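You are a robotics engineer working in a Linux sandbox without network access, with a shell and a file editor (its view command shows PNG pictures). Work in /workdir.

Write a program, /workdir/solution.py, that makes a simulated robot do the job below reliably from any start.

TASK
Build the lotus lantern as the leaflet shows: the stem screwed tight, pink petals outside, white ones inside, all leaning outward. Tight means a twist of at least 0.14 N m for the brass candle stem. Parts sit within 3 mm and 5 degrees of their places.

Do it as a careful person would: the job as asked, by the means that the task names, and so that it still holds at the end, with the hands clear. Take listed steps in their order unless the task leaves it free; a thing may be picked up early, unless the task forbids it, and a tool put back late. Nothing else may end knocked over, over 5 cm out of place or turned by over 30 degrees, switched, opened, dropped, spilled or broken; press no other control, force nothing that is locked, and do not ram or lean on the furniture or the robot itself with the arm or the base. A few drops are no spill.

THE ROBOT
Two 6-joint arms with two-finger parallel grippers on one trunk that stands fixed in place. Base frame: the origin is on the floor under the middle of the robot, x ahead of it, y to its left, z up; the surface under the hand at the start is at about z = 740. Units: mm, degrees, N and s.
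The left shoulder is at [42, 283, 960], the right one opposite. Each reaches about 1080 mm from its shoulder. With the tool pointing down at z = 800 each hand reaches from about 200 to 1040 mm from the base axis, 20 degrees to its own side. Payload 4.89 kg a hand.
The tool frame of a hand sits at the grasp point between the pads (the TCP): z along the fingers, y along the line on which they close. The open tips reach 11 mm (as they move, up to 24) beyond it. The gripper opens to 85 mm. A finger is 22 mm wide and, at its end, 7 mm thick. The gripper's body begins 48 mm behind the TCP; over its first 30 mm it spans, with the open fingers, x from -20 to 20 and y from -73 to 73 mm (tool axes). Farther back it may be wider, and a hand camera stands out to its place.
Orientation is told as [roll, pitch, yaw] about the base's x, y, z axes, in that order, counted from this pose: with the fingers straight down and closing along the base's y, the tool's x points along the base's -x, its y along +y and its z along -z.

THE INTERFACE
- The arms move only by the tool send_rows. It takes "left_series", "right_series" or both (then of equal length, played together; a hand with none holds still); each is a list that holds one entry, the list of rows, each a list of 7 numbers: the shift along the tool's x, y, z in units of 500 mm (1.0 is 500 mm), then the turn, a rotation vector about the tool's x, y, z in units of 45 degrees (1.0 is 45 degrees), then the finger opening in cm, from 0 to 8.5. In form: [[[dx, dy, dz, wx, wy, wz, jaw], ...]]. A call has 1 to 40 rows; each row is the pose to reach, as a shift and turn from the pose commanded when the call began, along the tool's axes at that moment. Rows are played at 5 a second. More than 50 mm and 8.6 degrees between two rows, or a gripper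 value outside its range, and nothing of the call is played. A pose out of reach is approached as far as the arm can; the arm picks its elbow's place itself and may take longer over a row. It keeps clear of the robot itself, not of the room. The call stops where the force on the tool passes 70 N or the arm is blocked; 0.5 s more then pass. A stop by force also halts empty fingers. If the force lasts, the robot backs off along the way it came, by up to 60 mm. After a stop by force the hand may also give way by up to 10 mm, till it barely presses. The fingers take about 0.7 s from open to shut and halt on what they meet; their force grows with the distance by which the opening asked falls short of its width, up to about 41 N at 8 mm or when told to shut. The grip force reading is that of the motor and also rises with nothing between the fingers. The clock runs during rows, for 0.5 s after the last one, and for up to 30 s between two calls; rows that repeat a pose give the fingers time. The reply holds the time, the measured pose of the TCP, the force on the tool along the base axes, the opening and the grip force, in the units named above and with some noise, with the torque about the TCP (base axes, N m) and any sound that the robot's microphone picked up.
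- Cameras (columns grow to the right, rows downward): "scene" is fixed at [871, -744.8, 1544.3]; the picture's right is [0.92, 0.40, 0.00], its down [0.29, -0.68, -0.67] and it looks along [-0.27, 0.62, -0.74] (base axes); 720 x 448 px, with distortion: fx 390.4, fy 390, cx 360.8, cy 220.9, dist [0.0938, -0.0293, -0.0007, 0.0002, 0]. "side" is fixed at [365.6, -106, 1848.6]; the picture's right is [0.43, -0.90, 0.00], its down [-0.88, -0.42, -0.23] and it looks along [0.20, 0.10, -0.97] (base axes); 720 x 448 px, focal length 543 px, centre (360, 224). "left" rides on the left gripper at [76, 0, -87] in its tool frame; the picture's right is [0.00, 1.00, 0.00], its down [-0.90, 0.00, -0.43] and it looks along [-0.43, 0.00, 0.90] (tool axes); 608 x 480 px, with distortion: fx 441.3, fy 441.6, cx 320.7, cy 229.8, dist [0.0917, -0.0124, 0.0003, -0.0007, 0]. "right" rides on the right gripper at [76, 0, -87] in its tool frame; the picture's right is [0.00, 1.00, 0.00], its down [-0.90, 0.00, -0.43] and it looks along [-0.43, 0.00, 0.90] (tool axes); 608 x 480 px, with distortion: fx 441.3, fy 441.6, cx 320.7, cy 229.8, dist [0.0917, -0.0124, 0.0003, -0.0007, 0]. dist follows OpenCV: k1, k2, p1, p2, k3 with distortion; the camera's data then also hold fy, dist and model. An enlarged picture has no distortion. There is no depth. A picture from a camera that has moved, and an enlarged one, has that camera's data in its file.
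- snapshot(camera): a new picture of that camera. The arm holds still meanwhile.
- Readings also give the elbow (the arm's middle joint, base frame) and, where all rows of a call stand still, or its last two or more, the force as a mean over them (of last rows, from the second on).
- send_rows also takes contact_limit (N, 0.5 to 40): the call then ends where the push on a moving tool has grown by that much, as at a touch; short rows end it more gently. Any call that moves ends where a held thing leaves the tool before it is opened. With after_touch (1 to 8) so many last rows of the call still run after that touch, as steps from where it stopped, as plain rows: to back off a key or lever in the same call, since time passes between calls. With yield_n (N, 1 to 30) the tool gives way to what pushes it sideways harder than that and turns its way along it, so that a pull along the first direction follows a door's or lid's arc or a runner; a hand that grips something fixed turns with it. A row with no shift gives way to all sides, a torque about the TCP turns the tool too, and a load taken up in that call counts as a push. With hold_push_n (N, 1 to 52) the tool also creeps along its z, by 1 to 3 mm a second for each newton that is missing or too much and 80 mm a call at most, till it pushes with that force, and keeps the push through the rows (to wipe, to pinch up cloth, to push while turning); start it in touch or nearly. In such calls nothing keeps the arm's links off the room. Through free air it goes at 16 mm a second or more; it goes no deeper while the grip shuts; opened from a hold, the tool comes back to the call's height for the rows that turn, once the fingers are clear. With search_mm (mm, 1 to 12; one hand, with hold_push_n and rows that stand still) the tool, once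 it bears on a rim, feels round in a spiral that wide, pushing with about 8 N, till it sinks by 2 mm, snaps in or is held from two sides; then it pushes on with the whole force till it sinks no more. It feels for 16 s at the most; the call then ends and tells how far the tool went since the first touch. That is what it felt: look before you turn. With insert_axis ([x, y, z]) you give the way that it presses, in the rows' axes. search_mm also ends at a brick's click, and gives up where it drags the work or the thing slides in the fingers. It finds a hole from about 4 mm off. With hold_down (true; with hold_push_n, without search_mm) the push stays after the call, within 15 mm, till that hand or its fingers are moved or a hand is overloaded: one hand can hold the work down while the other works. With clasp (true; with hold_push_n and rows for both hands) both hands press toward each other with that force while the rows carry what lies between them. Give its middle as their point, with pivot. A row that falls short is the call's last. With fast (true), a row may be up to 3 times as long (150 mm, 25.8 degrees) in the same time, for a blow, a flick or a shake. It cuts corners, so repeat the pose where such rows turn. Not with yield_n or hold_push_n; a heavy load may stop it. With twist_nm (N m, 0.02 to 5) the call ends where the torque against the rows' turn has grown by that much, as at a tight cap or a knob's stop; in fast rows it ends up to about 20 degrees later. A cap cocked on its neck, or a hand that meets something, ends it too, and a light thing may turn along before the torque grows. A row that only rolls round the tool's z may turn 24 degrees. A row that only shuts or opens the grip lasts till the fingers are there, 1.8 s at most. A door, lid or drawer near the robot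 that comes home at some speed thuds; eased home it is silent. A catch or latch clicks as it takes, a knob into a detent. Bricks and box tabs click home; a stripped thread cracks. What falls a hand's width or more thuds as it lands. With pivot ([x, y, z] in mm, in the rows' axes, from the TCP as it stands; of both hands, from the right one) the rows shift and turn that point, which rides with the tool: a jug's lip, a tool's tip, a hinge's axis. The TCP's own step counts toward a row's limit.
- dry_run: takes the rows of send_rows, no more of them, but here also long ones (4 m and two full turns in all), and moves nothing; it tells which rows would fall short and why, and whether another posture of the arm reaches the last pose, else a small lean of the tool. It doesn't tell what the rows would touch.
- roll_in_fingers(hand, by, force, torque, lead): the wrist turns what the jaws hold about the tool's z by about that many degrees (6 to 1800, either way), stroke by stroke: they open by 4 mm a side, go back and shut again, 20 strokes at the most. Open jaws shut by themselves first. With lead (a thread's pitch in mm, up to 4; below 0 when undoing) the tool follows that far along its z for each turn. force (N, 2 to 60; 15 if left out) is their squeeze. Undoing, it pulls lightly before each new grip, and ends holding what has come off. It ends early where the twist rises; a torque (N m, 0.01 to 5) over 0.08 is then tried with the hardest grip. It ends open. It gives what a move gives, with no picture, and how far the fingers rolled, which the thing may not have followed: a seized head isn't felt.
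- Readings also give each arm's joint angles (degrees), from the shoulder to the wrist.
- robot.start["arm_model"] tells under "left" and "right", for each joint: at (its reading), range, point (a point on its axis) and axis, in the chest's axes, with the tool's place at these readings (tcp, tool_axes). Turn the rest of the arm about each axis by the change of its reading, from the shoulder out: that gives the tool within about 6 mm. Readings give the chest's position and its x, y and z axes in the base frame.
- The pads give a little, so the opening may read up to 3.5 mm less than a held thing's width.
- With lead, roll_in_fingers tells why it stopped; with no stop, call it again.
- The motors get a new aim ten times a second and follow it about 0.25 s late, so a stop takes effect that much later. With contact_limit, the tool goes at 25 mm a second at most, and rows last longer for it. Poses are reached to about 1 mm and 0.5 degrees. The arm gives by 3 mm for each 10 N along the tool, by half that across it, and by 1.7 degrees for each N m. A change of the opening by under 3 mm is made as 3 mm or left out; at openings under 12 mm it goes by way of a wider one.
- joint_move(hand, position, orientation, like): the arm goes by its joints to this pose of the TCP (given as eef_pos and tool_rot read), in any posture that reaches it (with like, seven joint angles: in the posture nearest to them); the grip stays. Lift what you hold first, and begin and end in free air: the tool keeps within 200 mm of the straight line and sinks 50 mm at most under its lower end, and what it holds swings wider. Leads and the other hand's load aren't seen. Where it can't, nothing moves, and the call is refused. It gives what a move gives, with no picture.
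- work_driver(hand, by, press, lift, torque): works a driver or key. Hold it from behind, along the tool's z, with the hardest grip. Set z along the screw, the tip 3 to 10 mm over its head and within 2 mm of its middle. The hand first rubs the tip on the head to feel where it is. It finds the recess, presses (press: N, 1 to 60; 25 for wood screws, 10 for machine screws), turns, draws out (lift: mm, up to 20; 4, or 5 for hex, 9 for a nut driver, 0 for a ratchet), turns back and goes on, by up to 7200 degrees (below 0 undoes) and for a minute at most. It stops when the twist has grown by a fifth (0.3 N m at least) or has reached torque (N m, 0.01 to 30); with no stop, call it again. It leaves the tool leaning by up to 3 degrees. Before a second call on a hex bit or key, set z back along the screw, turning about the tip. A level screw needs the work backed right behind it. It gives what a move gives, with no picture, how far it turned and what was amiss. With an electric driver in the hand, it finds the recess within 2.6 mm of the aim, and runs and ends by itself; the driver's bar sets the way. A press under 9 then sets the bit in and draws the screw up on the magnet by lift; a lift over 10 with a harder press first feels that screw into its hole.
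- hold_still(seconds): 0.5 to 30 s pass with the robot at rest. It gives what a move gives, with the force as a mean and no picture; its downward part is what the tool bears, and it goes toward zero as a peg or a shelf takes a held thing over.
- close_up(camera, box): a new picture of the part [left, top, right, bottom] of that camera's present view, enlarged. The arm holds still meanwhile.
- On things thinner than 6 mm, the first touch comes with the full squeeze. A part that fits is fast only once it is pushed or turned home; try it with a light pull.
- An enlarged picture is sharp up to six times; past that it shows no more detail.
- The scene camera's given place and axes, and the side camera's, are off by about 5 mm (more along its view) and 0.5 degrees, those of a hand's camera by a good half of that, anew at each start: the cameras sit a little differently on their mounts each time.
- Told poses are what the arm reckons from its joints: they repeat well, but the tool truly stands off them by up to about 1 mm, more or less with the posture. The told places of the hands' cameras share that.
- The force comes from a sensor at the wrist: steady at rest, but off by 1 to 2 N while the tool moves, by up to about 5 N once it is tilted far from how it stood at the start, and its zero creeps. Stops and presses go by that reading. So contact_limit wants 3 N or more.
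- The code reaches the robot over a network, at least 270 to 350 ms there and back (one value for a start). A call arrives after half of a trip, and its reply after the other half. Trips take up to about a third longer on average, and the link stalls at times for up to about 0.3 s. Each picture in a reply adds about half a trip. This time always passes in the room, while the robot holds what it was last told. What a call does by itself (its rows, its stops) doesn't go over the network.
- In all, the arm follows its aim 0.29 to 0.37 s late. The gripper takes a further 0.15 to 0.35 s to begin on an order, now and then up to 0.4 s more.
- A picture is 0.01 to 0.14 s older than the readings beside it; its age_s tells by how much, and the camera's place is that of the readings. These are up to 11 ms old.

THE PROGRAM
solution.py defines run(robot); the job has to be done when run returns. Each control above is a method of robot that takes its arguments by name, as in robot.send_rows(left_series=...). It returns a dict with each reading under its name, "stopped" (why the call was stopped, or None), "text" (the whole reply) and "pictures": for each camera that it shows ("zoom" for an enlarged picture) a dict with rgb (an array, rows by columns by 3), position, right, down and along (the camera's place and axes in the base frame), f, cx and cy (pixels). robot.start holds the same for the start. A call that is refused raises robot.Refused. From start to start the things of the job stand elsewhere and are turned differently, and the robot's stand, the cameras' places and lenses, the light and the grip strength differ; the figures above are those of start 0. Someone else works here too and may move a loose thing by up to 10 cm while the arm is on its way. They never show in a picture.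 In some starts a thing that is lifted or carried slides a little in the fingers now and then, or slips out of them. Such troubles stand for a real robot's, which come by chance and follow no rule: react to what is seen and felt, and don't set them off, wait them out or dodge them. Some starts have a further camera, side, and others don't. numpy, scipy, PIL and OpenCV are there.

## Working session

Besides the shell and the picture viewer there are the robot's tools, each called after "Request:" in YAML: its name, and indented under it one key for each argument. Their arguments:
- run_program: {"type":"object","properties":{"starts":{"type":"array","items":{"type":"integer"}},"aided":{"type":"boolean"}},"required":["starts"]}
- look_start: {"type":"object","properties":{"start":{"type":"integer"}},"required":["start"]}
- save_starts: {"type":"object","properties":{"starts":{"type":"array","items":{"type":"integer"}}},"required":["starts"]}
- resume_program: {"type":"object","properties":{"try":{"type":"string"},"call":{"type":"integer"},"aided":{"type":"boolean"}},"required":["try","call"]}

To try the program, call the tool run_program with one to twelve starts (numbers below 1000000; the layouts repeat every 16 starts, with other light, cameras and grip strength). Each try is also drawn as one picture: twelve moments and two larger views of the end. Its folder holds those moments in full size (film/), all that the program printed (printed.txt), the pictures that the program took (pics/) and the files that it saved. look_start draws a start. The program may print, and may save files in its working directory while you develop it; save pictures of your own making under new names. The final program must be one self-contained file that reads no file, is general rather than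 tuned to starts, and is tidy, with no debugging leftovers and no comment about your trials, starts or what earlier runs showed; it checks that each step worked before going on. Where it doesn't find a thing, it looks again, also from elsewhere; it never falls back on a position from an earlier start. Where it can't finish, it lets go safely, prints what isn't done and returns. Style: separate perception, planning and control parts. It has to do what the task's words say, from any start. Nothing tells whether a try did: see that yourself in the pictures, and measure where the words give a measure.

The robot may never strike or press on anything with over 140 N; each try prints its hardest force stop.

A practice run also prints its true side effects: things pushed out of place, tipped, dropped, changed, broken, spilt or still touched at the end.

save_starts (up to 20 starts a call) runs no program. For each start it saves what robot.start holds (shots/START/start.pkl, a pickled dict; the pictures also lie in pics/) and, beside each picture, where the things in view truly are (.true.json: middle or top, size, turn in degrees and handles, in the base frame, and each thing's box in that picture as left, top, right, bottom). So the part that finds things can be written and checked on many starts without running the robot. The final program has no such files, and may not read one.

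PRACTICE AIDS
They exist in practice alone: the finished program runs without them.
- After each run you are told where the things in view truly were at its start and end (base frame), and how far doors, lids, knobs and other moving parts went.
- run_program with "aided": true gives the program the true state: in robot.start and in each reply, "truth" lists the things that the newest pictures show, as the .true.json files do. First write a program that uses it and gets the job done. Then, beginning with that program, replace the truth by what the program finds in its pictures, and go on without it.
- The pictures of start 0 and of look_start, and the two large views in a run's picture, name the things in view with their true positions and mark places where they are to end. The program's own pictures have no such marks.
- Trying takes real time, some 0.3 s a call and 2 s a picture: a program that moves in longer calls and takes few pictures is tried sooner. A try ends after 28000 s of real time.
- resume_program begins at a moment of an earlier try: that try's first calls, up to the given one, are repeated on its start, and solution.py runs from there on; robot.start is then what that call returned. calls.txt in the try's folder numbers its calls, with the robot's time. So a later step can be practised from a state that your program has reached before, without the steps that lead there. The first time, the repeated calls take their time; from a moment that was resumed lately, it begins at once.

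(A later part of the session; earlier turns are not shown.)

View /tmp/m.png

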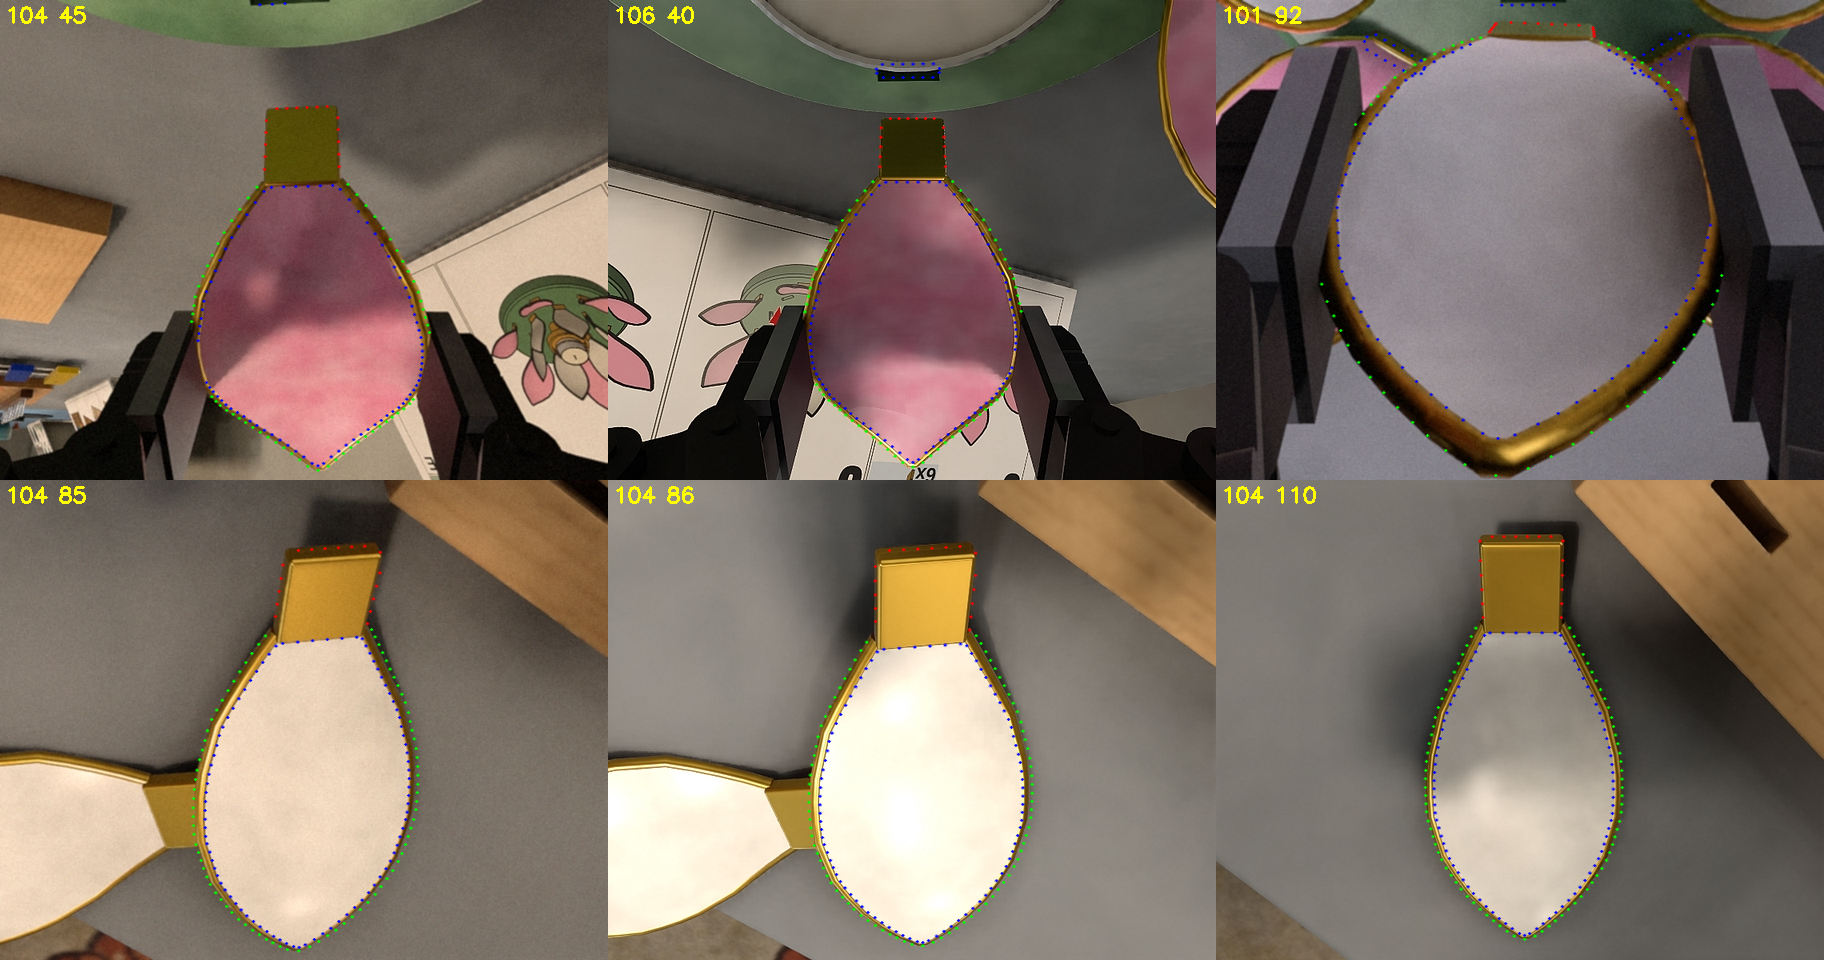

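```bash
cd /workdir && wc -l src/*.py && cat dev/build.sh && cat src/00_head.py src/10_robot.py src/20_parts.py
```

```text
   139 src/00_head.py
   128 src/10_robot.py
   296 src/20_parts.py
   112 src/25_scene.py
   227 src/30_vision.py
   452 src/35_find.py
   211 src/37_check.py
   201 src/40_room.py
   586 src/45_jobs.py
   179 src/50_body.py
   514 src/60_build.py
  3045 total
#!/bin/bash
# usage: dev/build.sh [extra files] -> solution.py
cd /workdir
python3 - "$@" <<'P'
import glob,sys
parts=[open(f).read().strip('\n') for f in sorted(glob.glob('src/*.py'))+sys.argv[1:]]
open('solution.py','w').write('\n\n\n'.join(parts)+'\n')
P
python3 -m py_compile solution.py && wc -l solution.py
"""Build the lotus lantern with two arms.

The order is the leaflet's: stem screwed onto the base, liner into the stem, tealight into
the liner, six pink petals into the outer slots, six white petals into the inner slots.

The file has five parts: geometry, models of the robot and the parts, perception, planning
and control.  Lengths are in mm and angles in degrees.  A pose is a 4 x 4 matrix, in the
robot's base frame unless its name says otherwise.
"""
import itertools
from dataclasses import dataclass, field, replace
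from functools import cached_property, lru_cache

import cv2
import numpy as np
from scipy import ndimage
from scipy.optimize import linear_sum_assignment
from scipy.spatial import cKDTree
from scipy.spatial.distance import cdist
from scipy.spatial.transform import Rotation

cv2.setNumThreads(1)


# ======================================================================================
# Geometry
# ======================================================================================

UP = np.array([0.0, 0.0, 1.0])
TOOL_DOWN = np.diag([-1.0, 1.0, -1.0])


def unit(v):
    v = np.asarray(v, float)
    return v / np.maximum(np.linalg.norm(v, axis=-1, keepdims=True), 1e-12)


def wrap(angle, period=360.0):
    return (angle + period / 2) % period - period / 2


def heading(degrees):
    return np.array([np.cos(np.radians(degrees)), np.sin(np.radians(degrees)), 0.0])


def azimuth(v):
    return float(np.degrees(np.arctan2(v[1], v[0])))


def angle_between(a, b):
    return float(np.degrees(np.arccos(np.clip(unit(a) @ unit(b), -1, 1))))


def turn(vector):
    """Rotation matrix of a rotation vector."""
    return cv2.Rodrigues(np.radians(np.asarray(vector, float)))[0]


def turn_vector(rotation):
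    return Rotation.from_matrix(rotation).as_rotvec(degrees=True)


def turn_x(angle):
    return turn([angle, 0, 0])


def turn_y(angle):
    return turn([0, angle, 0])


def turn_z(angle):
    return turn([0, 0, angle])


def pose_of(position=(0, 0, 0), rotation=np.eye(3)):
    pose = np.eye(4)
    pose[:3, :3], pose[:3, 3] = rotation, position
    return pose


def inverse(pose):
    return pose_of(-pose[:3, :3].T @ pose[:3, 3], pose[:3, :3].T)


def transform(pose, points):
    return np.asarray(points, float) @ pose[:3, :3].T + pose[:3, 3]


def shifted(pose, offset):
    return pose_of(pose[:3, 3] + offset, pose[:3, :3])


def backed(pose, distance):
    """The pose drawn back along its own z axis."""
    return shifted(pose, -distance * pose[:3, 2])


def turned_about(pose, rotation, point):
    return pose_of(point + rotation @ (pose[:3, 3] - point), rotation @ pose[:3, :3])


def gap_between(a, b):
    """Distance and angle between two poses."""
    cosine = (np.trace(a[:3, :3].T @ b[:3, :3]) - 1) / 2
    return (float(np.linalg.norm(a[:3, 3] - b[:3, 3])),
            float(np.degrees(np.arccos(np.clip(cosine, -1, 1)))))


def blend(a, b, share):
    step = turn_vector(a[:3, :3].T @ b[:3, :3])
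    return pose_of(a[:3, 3] + share * (b[:3, 3] - a[:3, 3]), a[:3, :3] @ turn(share * step))


def circle(radius, z=0.0, count=48):
    angles = np.linspace(0, 2 * np.pi, count, endpoint=False)
    return np.c_[radius * np.cos(angles), radius * np.sin(angles), np.full(count, z)]


def grid(*axes):
    return np.stack(np.meshgrid(*axes, indexing="ij"), -1).reshape(-1, len(axes))


def span(low, high, step):
    return np.linspace(low, high, max(2, int(np.ceil(abs(high - low) / step)) + 1))


def box_corners(low, high):
    return grid(*zip(low, high))


def box_distances(points, low, high):
    """How far points are from a box along its axes; negative inside."""
    return np.maximum(low - points, points - high).max(axis=-1)


def segment_distances(points, a, b):
    share = np.clip((points - a) @ (b - a) / max((b - a) @ (b - a), 1e-9), 0, 1)
    return np.linalg.norm(points - a - share[:, None] * (b - a), axis=1)


# ======================================================================================
# Models: the robot
# ======================================================================================

HANDS = ("left", "right")
SIDE = {"left": 1.0, "right": -1.0}
OTHER = {"left": "right", "right": "left"}
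WIDE_OPEN = 85.0
CAMERA_MOUNT = pose_of([76.2, 0.0, -86.1], turn_y(-25.5) @ turn_z(90))
SLIM_BOXES = np.array([True, True, False] * 2 + [False] * 5)        # which of gripper_boxes()
HAND_OUTLINE = np.concatenate([box_corners((-21, -75, -100), (21, 75, 20)),
                               box_corners((-59, -22, -128), (104, 22, -80))])


def finger_reach(opening):
    """How far the fingertips stand beyond the TCP; the linkage swings them out as it shuts."""
    return float(np.sqrt(57.5 ** 2 - (opening / 2 - 5.5) ** 2) - 33.0)


def finger_boxes(opening):
    """Pads, finger backs and knuckles as (low corner, high corner) in the tool frame."""
    tip, inner = finger_reach(opening), opening / 2
    one_side = [((-11, inner, tip - 38), (11, inner + 7, tip)),
                ((-7, inner + 7, tip - 38), (7, inner + 14, tip - 6)),
                ((-19, inner - 2, tip - 52), (19, inner + 30, tip - 37))]
    mirrored = [((lo[0], -hi[1], lo[2]), (hi[0], -lo[1], hi[2])) for lo, hi in one_side]
    return np.array(one_side + mirrored, float)


def gripper_boxes(opening):
    """The whole hand: fingers, linkage, body, camera and connector."""
    tip, outer = finger_reach(opening), min(opening / 2 + 42, 75)
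    body = [((-20, -outer, tip - 68), (20, outer, tip - 50)),
            ((-21, -75, -100), (21, 75, tip - 66)),
            ((-39, -42, -200), (39, 42, -98)),
            ((30, -16, -128), (104, 16, -80)),
            ((-59, -22, -122), (-28, 22, -80))]
    return np.concatenate([finger_boxes(opening), np.array(body, float)])


@lru_cache(maxsize=None)
def hand_points(opening):
    """Points all through the hand, and which of them belong to the fingers' ends."""
    groups = [grid(*(span(low, high, 6 if slim else 19) for low, high in box.T))
              for box, slim in zip(gripper_boxes(opening), SLIM_BOXES)]
    return np.concatenate(groups), np.repeat(SLIM_BOXES, [len(group) for group in groups])


@dataclass
class Posture:
    """An arm's joint angles, balls over its links, its hand's corners, its leeway in degrees."""
    joints: np.ndarray
    balls: np.ndarray
    radii: np.ndarray
    hand: np.ndarray
    leeway: float

    @property
    def roll(self):
        return self.joints[5]

    def distance_to(self, other):
        return min((cdist(self.balls, other.balls) - self.radii[:, None] - other.radii).min(),
                   (cdist(self.hand, other.balls) - other.radii).min())


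class Kinematics:
    """Closed-form inverse kinematics of one arm in its working posture (elbow up).

    The left arm is the mirror image of the right one, so both are solved as a right arm."""

    def __init__(self, hand, model, chest):
        self.mirror = np.array([1.0, -SIDE[hand], 1.0])
        points = (np.array(model["point"], float) + chest) * self.mirror
        tcp = (np.array(model["tcp"], float) + chest) * self.mirror
        lateral = heading(model["at"][0] + 90)
        self.shoulder = points[0]
        self.shoulder_offset = (points[1] - points[0]) @ lateral
        self.wrist_offset = (points[5] - points[0]) @ lateral
        self.upper, self.fore = (np.linalg.norm(d - (d @ lateral) * lateral)
                                 for d in (points[3] - points[1], points[4] - points[3]))
        self.wrist_length = abs((tcp - points[5]) @ (np.array(model["axis"][5]) * self.mirror))
        self.tool_length = abs((tcp - points[5]) @ (np.array(model["axis"][6]) * self.mirror))
        self.limits = np.delete(np.array(model["range"], float), 2, axis=0)

    def solve(self, tool):
        """The posture that puts the tool at this pose; None when it is out of reach."""
        x, z = tool[:3, 0] * self.mirror, tool[:3, 2] * self.mirror
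        wrist = tool[:3, 3] * self.mirror - self.tool_length * z
        offset = wrist - self.shoulder
        radius = np.hypot(offset[0], offset[1])
        if radius < self.wrist_offset + 20:
            return None
        pan = azimuth(offset) - np.degrees(np.arcsin(self.wrist_offset / radius))
        ahead, lateral = heading(pan), heading(pan + 90)
        link = unit(z @ ahead * UP - z[2] * ahead)
        bend = wrist - self.wrist_length * link
        forward, up = (bend - self.shoulder) @ ahead, bend[2] - self.shoulder[2]
        cosine = ((forward ** 2 + up ** 2 - self.upper ** 2 - self.fore ** 2)
                  / (2 * self.upper * self.fore))
        if abs(cosine) >= 1:
            return None
        elbow = np.arccos(cosine)
        lift = np.arctan2(forward, up) - np.arctan2(self.fore * np.sin(elbow),
                                                    self.upper + self.fore * cosine)
        pitch = lift + elbow + np.pi / 2 - np.arctan2(link @ ahead, link[2])
        swing = np.arccos(z @ lateral)
        sideways = np.sin(swing) * lateral - np.cos(swing) * unit(z - (z @ lateral) * lateral)
        roll = np.arctan2(x @ sideways, -x @ link)
        joints = np.r_[pan, np.degrees([lift, elbow, pitch, swing, roll])]
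        elbow_at = self.shoulder + self.upper * (np.sin(lift) * ahead + np.cos(lift) * UP)
        inward = self.shoulder_offset * lateral
        forearm_end = bend - self.wrist_offset * lateral
        links = [(self.shoulder + inward, elbow_at + inward, 62.0, 8),
                 (elbow_at, forearm_end, 50.0, 9),
                 (forearm_end, bend, 52.0, 4),
                 (bend - 15 * link, wrist, 48.0, 4),
                 (wrist - 15 * z, wrist + 100 * z, 44.0, 4)]
        balls = np.concatenate([np.linspace(a, b, count) for a, b, _, count in links])
        radii = np.concatenate([[radius] * count for _, _, radius, count in links])
        hand = transform(tool, HAND_OUTLINE) * self.mirror
        from_trunk = min(np.min(balls[-12:, 0] - radii[-12:]) - 30, hand[:, 0].min() - 90,
                         segment_distances(hand, *links[0][:2]).min() - 85)
        leeway = min(np.min(joints - self.limits[:, 0]), np.min(self.limits[:, 1] - joints),
                     joints[2] - 14, 159 - joints[2], joints[4] - 20, 160 - joints[4],
                     from_trunk / 3)
        return Posture(joints, balls * self.mirror, radii, hand * self.mirror, float(leeway))

# ======================================================================================
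# Models: the parts
# ======================================================================================

TABLE_Z = 740.0
WORK_MIDDLE, WORK_HALF_SIZE = np.array([620.0, -50.0]), np.array([420.0, 640.0])
RACK_TOP = TABLE_Z + 20.0
BASE_RADIUS, BASE_TOP = 85.0, TABLE_Z + 24.0
SLOT_RING = {"pink": (68.0, 0.0), "white": (44.0, 30.0)}        # radius, angle of the first slot
SLOT_LENGTH, SLOT_WIDTH, SLOT_DEPTH = 16.6, 4.4, 12.0
RESTING_LEAN = 4.0                      # a tab has play, so its petal sags outward by this much


@dataclass
class Edges:
    """Points on a part's visible edges, each with the direction in which it gets brighter."""
    points: np.ndarray
    brighter: np.ndarray
    visible: np.ndarray
    weight: np.ndarray


def slot_pose(base, colour, index):
    """Middle of a slot's mouth: x along the slot, y outward, z up."""
    radius, first = SLOT_RING[colour]
    angle = first + 60.0 * index
    return base @ pose_of(radius * heading(angle), turn_z(angle - 90))


class BaseShape:
    """The lantern base.  Its frame is in the middle of its top, x through an outer slot."""
    layer, slack = "green", 0.15

    def __init__(self):
        along, across = np.linspace(-0.4, 0.4, 6), np.array([-0.15, 0.15])
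        mouth = [((a * SLOT_LENGTH, s * SLOT_WIDTH / 2, 0), (0, s, 0))
                 for s in (1, -1) for a in along]
        mouth += [((s * SLOT_LENGTH / 2, a * SLOT_WIDTH, 0), (s, 0, 0))
                  for s in (1, -1) for a in across]
        points, outward = np.array(mouth, float).transpose(1, 0, 2)
        slots = [slot_pose(np.eye(4), colour, i) for colour in SLOT_RING for i in range(6)]
        self.slots = np.array([slot[:3, 3] for slot in slots])
        self.points = np.concatenate([transform(slot, points) for slot in slots])
        self.outward = np.concatenate([outward @ slot[:3, :3].T for slot in slots])

    def edges(self, eye):
        count = len(self.points)
        return Edges(self.points, self.outward, np.ones(count, bool), np.ones(count))


class PetalShape:
    """A petal: a glass blade, bent but not cupped, in a brass rim on a brass tab.

    Its frame is in the middle of the tab's end: x across, y the way it leans, z up the tab."""
    layer, slack = "blue", 0.15
    RIM, GLASS = 1.27, 1.0                 # radius of the rim, half the thickness of the glass
    TAB = np.array([15.6, 3.3, 18.6])

    def __init__(self, width, rests, half_widths, leans, heights):
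        self.width = width                 # as the fingers feel it
        self.flat, self.propped, self.overturned = rests        # pitches in which it may lie
        self.rim = np.c_[half_widths, leans, heights]
        widest = self.rim[:, 0] > self.rim[:, 0].max() - 0.6
        self.waist = self.rim[widest].mean(axis=0) * [0, 1, 1]
        tab = grid([-7.8, 0, 7.8], [0], span(0, self.TAB[2], 5))
        self.cloud = np.concatenate([tab] + [self.rim * [s, 1, 1]
                                             for s in np.linspace(-1, 1, 7)])
        self.trace_rim()

    def resting(self, rotation, floor=TABLE_Z):
        """The pose, at the origin of the floor plan, in which it touches a floor so turned."""
        return pose_of([0, 0, floor + self.RIM - (self.cloud @ rotation[2]).min()], rotation)

    def trace_rim(self):
        """Points all round the rim's wire, each with its directions."""
        loop = np.concatenate([self.rim, self.rim[::-1] * [-1, 1, 1], self.rim[:1]])
        rise = unit(np.diff(self.rim, axis=0) * [0, 1, 1])
        rise = np.concatenate([rise, rise[-1:], rise[::-1], rise[:1]])
        counts = [2] * (len(self.rim) - 1)
        counts = counts + [1] + counts + [6]
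        piece = np.repeat(np.arange(len(counts)), counts)
        share = np.concatenate([(np.arange(n) + 0.5) / n for n in counts])
        self.wire = loop[piece] + share[:, None] * np.diff(loop, axis=0)[piece]
        self.along = unit(np.diff(loop, axis=0))[piece]
        self.normal = np.cross(rise, [1, 0, 0])[piece]
        self.inward = np.cross(self.along, self.normal)
        self.free = piece < len(counts) - 1

    def hides(self, points, eye):
        """Which of the points lie behind the blade or the tab when seen from the eye."""
        profile = np.r_[[self.TAB * [0.5, 0, 0]], self.rim]
        start, step = profile[:-1], np.diff(profile, axis=0)
        ray = (eye - points)[:, None]
        gap = start - points[:, None]
        cross = ray[..., 1] * step[:, 2] - ray[..., 2] * step[:, 1] + 1e-9
        far = (gap[..., 1] * step[:, 2] - gap[..., 2] * step[:, 1]) / cross
        share = (gap[..., 1] * ray[..., 2] - gap[..., 2] * ray[..., 1]) / cross
        across = np.abs(points[:, None, 0] + far * ray[..., 0])
        return np.any((share >= 0) & (share <= 1) & (far * np.linalg.norm(ray, axis=2) > 6)
                      & (far < 1) & (across < start[:, 0] + share * step[:, 0] + 2), axis=1)

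    def glass_edges(self, eye):
        """Where the bright glass meets the rim, and the rim meets what lies behind it."""
        sight = unit(eye - self.wire)
        facing = np.sum(self.normal * sight, axis=1)
        normal = self.normal * np.sign(facing)[:, None]
        flank = unit(np.cross(sight, self.along))
        flank *= np.sign(np.sum(flank * self.inward, axis=1))[:, None]
        overhung = np.sum(flank * normal, axis=1) * self.RIM > self.GLASS
        seam = np.sqrt(self.RIM ** 2 - self.GLASS ** 2) * self.inward + self.GLASS * normal
        inner = self.wire + np.where(overhung[:, None], self.RIM * flank, seam)
        return [(inner, flank, np.abs(facing) > np.where(self.free, 0.25, 0.5), 1.0),
                (self.wire - self.RIM * flank, -flank, self.free & (np.abs(facing) > 0.12), 0.35)]

    def tab_edges(self, eye):
        """The outline of the tab, which is dark in blue light."""
        corner = self.TAB * [0.5, 0.5, 1.0]
        found = []
        for start, end, faces, count in (
                [((x, y, 0), (x, y, 1), ((x, 0, 0), (0, y, 0)), 5)
                 for x in (1, -1) for y in (1, -1)]
                + [((x, -1, 0), (x, 1, 0), ((x, 0, 0), (0, 0, -1)), 1) for x in (1, -1)]
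                + [((-1, y, 0), (1, y, 0), ((0, y, 0), (0, 0, -1)), 6) for y in (1, -1)]):
            start, end, faces = corner * start, corner * end, np.array(faces, float)
            points = start + np.outer((np.arange(count) + 1) / (count + 1), end - start)
            sight = unit(eye - points)
            outward = unit(np.cross(sight, end - start))
            outward *= np.sign(outward @ faces.sum(axis=0))[:, None]
            found.append((points, outward, np.prod(sight @ faces.T, axis=1) < 0, 0.6))
        return found

    def edges(self, eye):
        groups = self.glass_edges(eye) + self.tab_edges(eye)
        points, brighter, visible = (np.concatenate([g[i] for g in groups]) for i in range(3))
        weight = np.concatenate([np.full(len(g[0]), g[3]) for g in groups])
        return Edges(points, brighter, visible & ~self.hides(points, eye), weight)


class RoundShape:
    """The stem, the liner or the tealight.  Its frame is in the middle of its top.

    `seat`: how high over the base it ends up.  `entry`: how much higher it stands if it
    misses its place, and how far it has to sink from there to be in."""
    slack = 0.6

    def __init__(self, radius, foot, height, wall, layer, seat, entry, grip_depth):
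        self.radius, self.height, self.wall, self.layer = radius, height, wall, layer
        self.top_when_built = BASE_TOP + seat + height
        self.entry, self.grip_depth = entry, grip_depth
        self.width, self.waist = 2 * radius, -wall / 2 * UP
        self.tilt_on_side = 90 - np.degrees(np.arctan2(radius - foot, height - wall))
        self.cloud = np.concatenate([circle(radius, z, 24) for z in (0, -wall / 2, -wall)]
                                    + [circle(foot, -height, 24)])

    def resting(self, rotation, floor=TABLE_Z):
        """The pose, at the origin of the floor plan, in which it touches a floor so turned."""
        return pose_of([0, 0, floor - (self.cloud @ rotation[2]).min()], rotation)

    def hides(self, points, eye):
        """Which of the points, all lower than its top, lie behind it when seen from the eye."""
        hidden = np.zeros(len(points), bool)
        for z in (0.0, -self.wall / 2, -self.wall):
            share = (z - points[:, 2]) / (eye[2] - points[:, 2])
            crossing = points[:, :2] + share[:, None] * (eye - points)[:, :2]
            hidden |= (share > 0.02) & (np.linalg.norm(crossing, axis=1) < self.radius + 1.0)
        return hidden

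    def edges(self, eye):
        points, outward = circle(self.radius), circle(1.0)
        ones = np.ones(len(points))
        if self.layer == "blue":           # pale wax against a grey cup
            return Edges(points, -outward, ones > 0, ones)
        near_side = np.sum(outward * (eye - points), axis=1) > 0
        return Edges(points - np.outer(near_side, self.wall * UP), outward, ones > 0, ones)


class RingsShape:
    """The circular edges that a round part shows from close by, each as (radius, height)."""
    layer, slack = "colour", 0.25

    def __init__(self, top, skirt=()):
        self.points = np.concatenate([circle(*ring) for ring in (*top, *skirt)])
        self.outward = unit(self.points * [1, 1, 0])
        self.on_top = np.arange(len(self.points)) < len(circle(1.0)) * len(top)

    def edges(self, eye):
        near_side = np.sum(self.outward * unit(eye - self.points), axis=1) > 0.15
        return Edges(self.points, self.outward, self.on_top | near_side,
                     np.full(len(self.points), 0.9))


class TurnedShape:
    """A round part from any side: its profile and the corner of its hollow as (radius, height)."""
    layer, slack = "colour", 0.25

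    def __init__(self, profile, hollow=(), wick=0):
        self.radii, self.heights = np.array(profile, float)[::-1].T
        self.hollow = hollow or (0, 0)
        rings = profile + [(hollow[0], profile[0][1]), hollow] if hollow else profile
        self.rings = np.concatenate([circle(*ring, int(1.5 * ring[0])) for ring in rings])
        walls = [(r, z) for (r, high), (other, low) in zip(profile, profile[1:]) if r == other
                 for z in span(low, high, 2.5)[1:-1]]
        self.walls = np.array(walls + [(0.75, z) for z in np.arange(0.5, wick, 0.7)])

    def edges(self, eye):
        sides = np.outer([1, -1], unit(np.cross(UP, eye)))
        walls = (self.walls[:, :1, None] * sides + self.walls[:, 1:, None] * UP).reshape(-1, 3)
        points = np.r_[self.rings, walls]
        along = np.r_[unit(np.cross(UP, self.rings)), np.tile(UP, (len(walls), 1))]
        sight = unit(eye - points)
        x, y, z = (points + np.arange(2, 60, 1.5)[:, None, None] * sight).T
        inside = np.hypot(x, y) < np.interp(z, self.heights, self.radii, left=0, right=0) - 0.3
        inside &= (np.hypot(x, y) > self.hollow[0] + 0.3) | (z < self.hollow[1])
        return Edges(points, unit(np.cross(along, sight)), ~inside.any(axis=1),
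                     np.full(len(points), 0.9))


class RackShape:
    """A wooden board with slots.  Its frame is in the middle of its top."""
    layer, slack = "greyness", 1.0

    def __init__(self, depth, width):
        self.half = np.array([depth, width]) / 2
        along = np.linspace(-0.95, 0.95, 14)[:, None]
        sides = [np.array(side) for side in ((1, 0), (-1, 0), (0, 1), (0, -1))]
        outline = np.concatenate([(side + along * side[::-1]) * self.half for side in sides])
        self.points = np.c_[outline, np.zeros(len(outline))]
        self.outward = np.repeat([[*side, 0.0] for side in sides], len(along), axis=0)

    def covers(self, x, y):
        return (np.abs(x) < self.half[0]) & (np.abs(y) < self.half[1])

    def edges(self, eye):
        near_side = np.sum(self.outward * (eye - self.points), axis=1) > 0
        ones = np.ones(len(self.points))
        return Edges(self.points - np.outer(near_side, (RACK_TOP - TABLE_Z) * UP), self.outward,
                     ones > 0, ones)


class LeafletShape:
    """The leaflet on its stand.  Its frame is in the middle of its lower edge, x to the wall."""
    layer, slack = "blue", 2.0
    HALF_WIDTH, DEPTH, WALL = 210.0, 195.0, 225.0
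    TOP = np.array([160.0, 0.0, 250.0])

    def edges(self, eye):
        lower = np.outer(np.linspace(-0.97, 0.97, 30), [0, self.HALF_WIDTH, 0])
        rising = np.outer(np.linspace(0.04, 0.8, 12), self.TOP)
        points = np.concatenate([lower, rising + [0, self.HALF_WIDTH, 0],
                                 rising - [0, self.HALF_WIDTH, 0]])
        inward = np.repeat([unit(self.TOP), [0, -1, 0], [0, 1, 0]], [30, 12, 12], axis=0)
        return Edges(points, inward, np.ones(len(points), bool), np.ones(len(points)))

    def hides(self, points, eye):
        normal = np.cross(self.TOP, [0, 1, 0])
        share = (points @ normal) / ((points - eye) @ normal + 1e-9)
        hit = points + share[:, None] * (eye - points)
        return ((share > 0) & (share < 1) & (np.abs(hit[:, 1]) < self.HALF_WIDTH + 5)
                & (hit[:, 2] > -5) & (hit[:, 2] < self.TOP[2] + 5))


ROUND = {
    "stem": RoundShape(27.5, 13.0, 36.0, 9.0, "greyness", 0.0, entry=(9.0, 3.2), grip_depth=13.0),
    "liner": RoundShape(23.5, 23.5, 16.0, 13.5, "greyness", 30.0, entry=(6.0, 3.5), grip_depth=7.0),
    "tealight": RoundShape(19.0, 19.0, 20.0, 20.0, "blue", 36.0, entry=(10.0, 7.5), grip_depth=7.0)}
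TURNED = {"stem": TurnedShape([(27.5, 0), (27.5, -9), (13, -19), (13, -36)], hollow=(24, -6)),
          "liner": TurnedShape([(23.5, -1), (23.5, -15.3)], hollow=(20.7, -10)),
          "tealight": TurnedShape([(19, 0), (19, -20)], wick=6)}
RINGS = {"stem": RingsShape([(27.5, 0.0), (24.0, 0.0)], [(27.5, -9.0)]),
         "liner": RingsShape([(23.5, -1.2), (20.9, -1.2)], [(23.5, -16.0)]),
         "tealight": RingsShape([(19.0, -0.2)])}
PETAL = {
    "pink": PetalShape(
        53.4, (-48, -35, 146),
        [7.61, 11.20, 14.72, 17.56, 19.87, 22.29, 23.58, 24.90, 26.07, 26.61, 26.79, 26.82,
         26.12, 24.77, 23.37, 20.56, 17.74, 14.03, 9.90, 5.64, 1.08],
        [0.03, 0.95, 2.75, 4.83, 7.45, 10.42, 13.85, 17.51, 21.20, 25.00, 28.85, 32.72, 36.75,
         40.81, 44.90, 49.04, 53.02, 56.89, 60.50, 63.78, 66.80],
        [18.42, 22.96, 27.22, 31.33, 35.07, 38.48, 41.36, 43.89, 46.35, 48.59, 50.73, 52.83,
         54.62, 56.37, 58.12, 59.81, 61.91, 64.21, 66.92, 70.06, 73.46]),
    "white": PetalShape(
        41.3, (109, 92, -75),
        [7.97, 9.99, 11.95, 13.91, 15.89, 17.68, 18.62, 19.77, 20.43, 20.76, 20.83, 20.75,
         19.79, 18.90, 17.56, 15.40, 13.25, 10.41, 7.39, 4.40, 0.97],
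        [0.06, 0.08, 0.66, 1.45, 2.48, 3.68, 5.32, 6.98, 8.59, 10.22, 11.81, 13.37, 15.04,
         16.55, 18.02, 19.37, 20.51, 21.44, 22.09, 22.31, 22.40],
        [18.71, 22.76, 26.75, 30.70, 34.57, 38.38, 42.00, 45.59, 49.18, 52.73, 56.26, 59.78,
         63.21, 66.70, 70.18, 73.70, 77.29, 80.93, 84.60, 88.33, 92.06])}
SHAPE = {**ROUND, **PETAL}              # in the order of the leaflet
ON_TOP = {"stem": "liner", "liner": "tealight"}
NAMES = {"stem": "stem", "liner": "liner", "tealight": "tealight",
         "pink": "pink petal", "white": "white petal"}
BASE = BaseShape()
RACKS = (RackShape(190.0, 224.0), RackShape(190.0, 200.0))
LEAFLET = LeafletShape()
```

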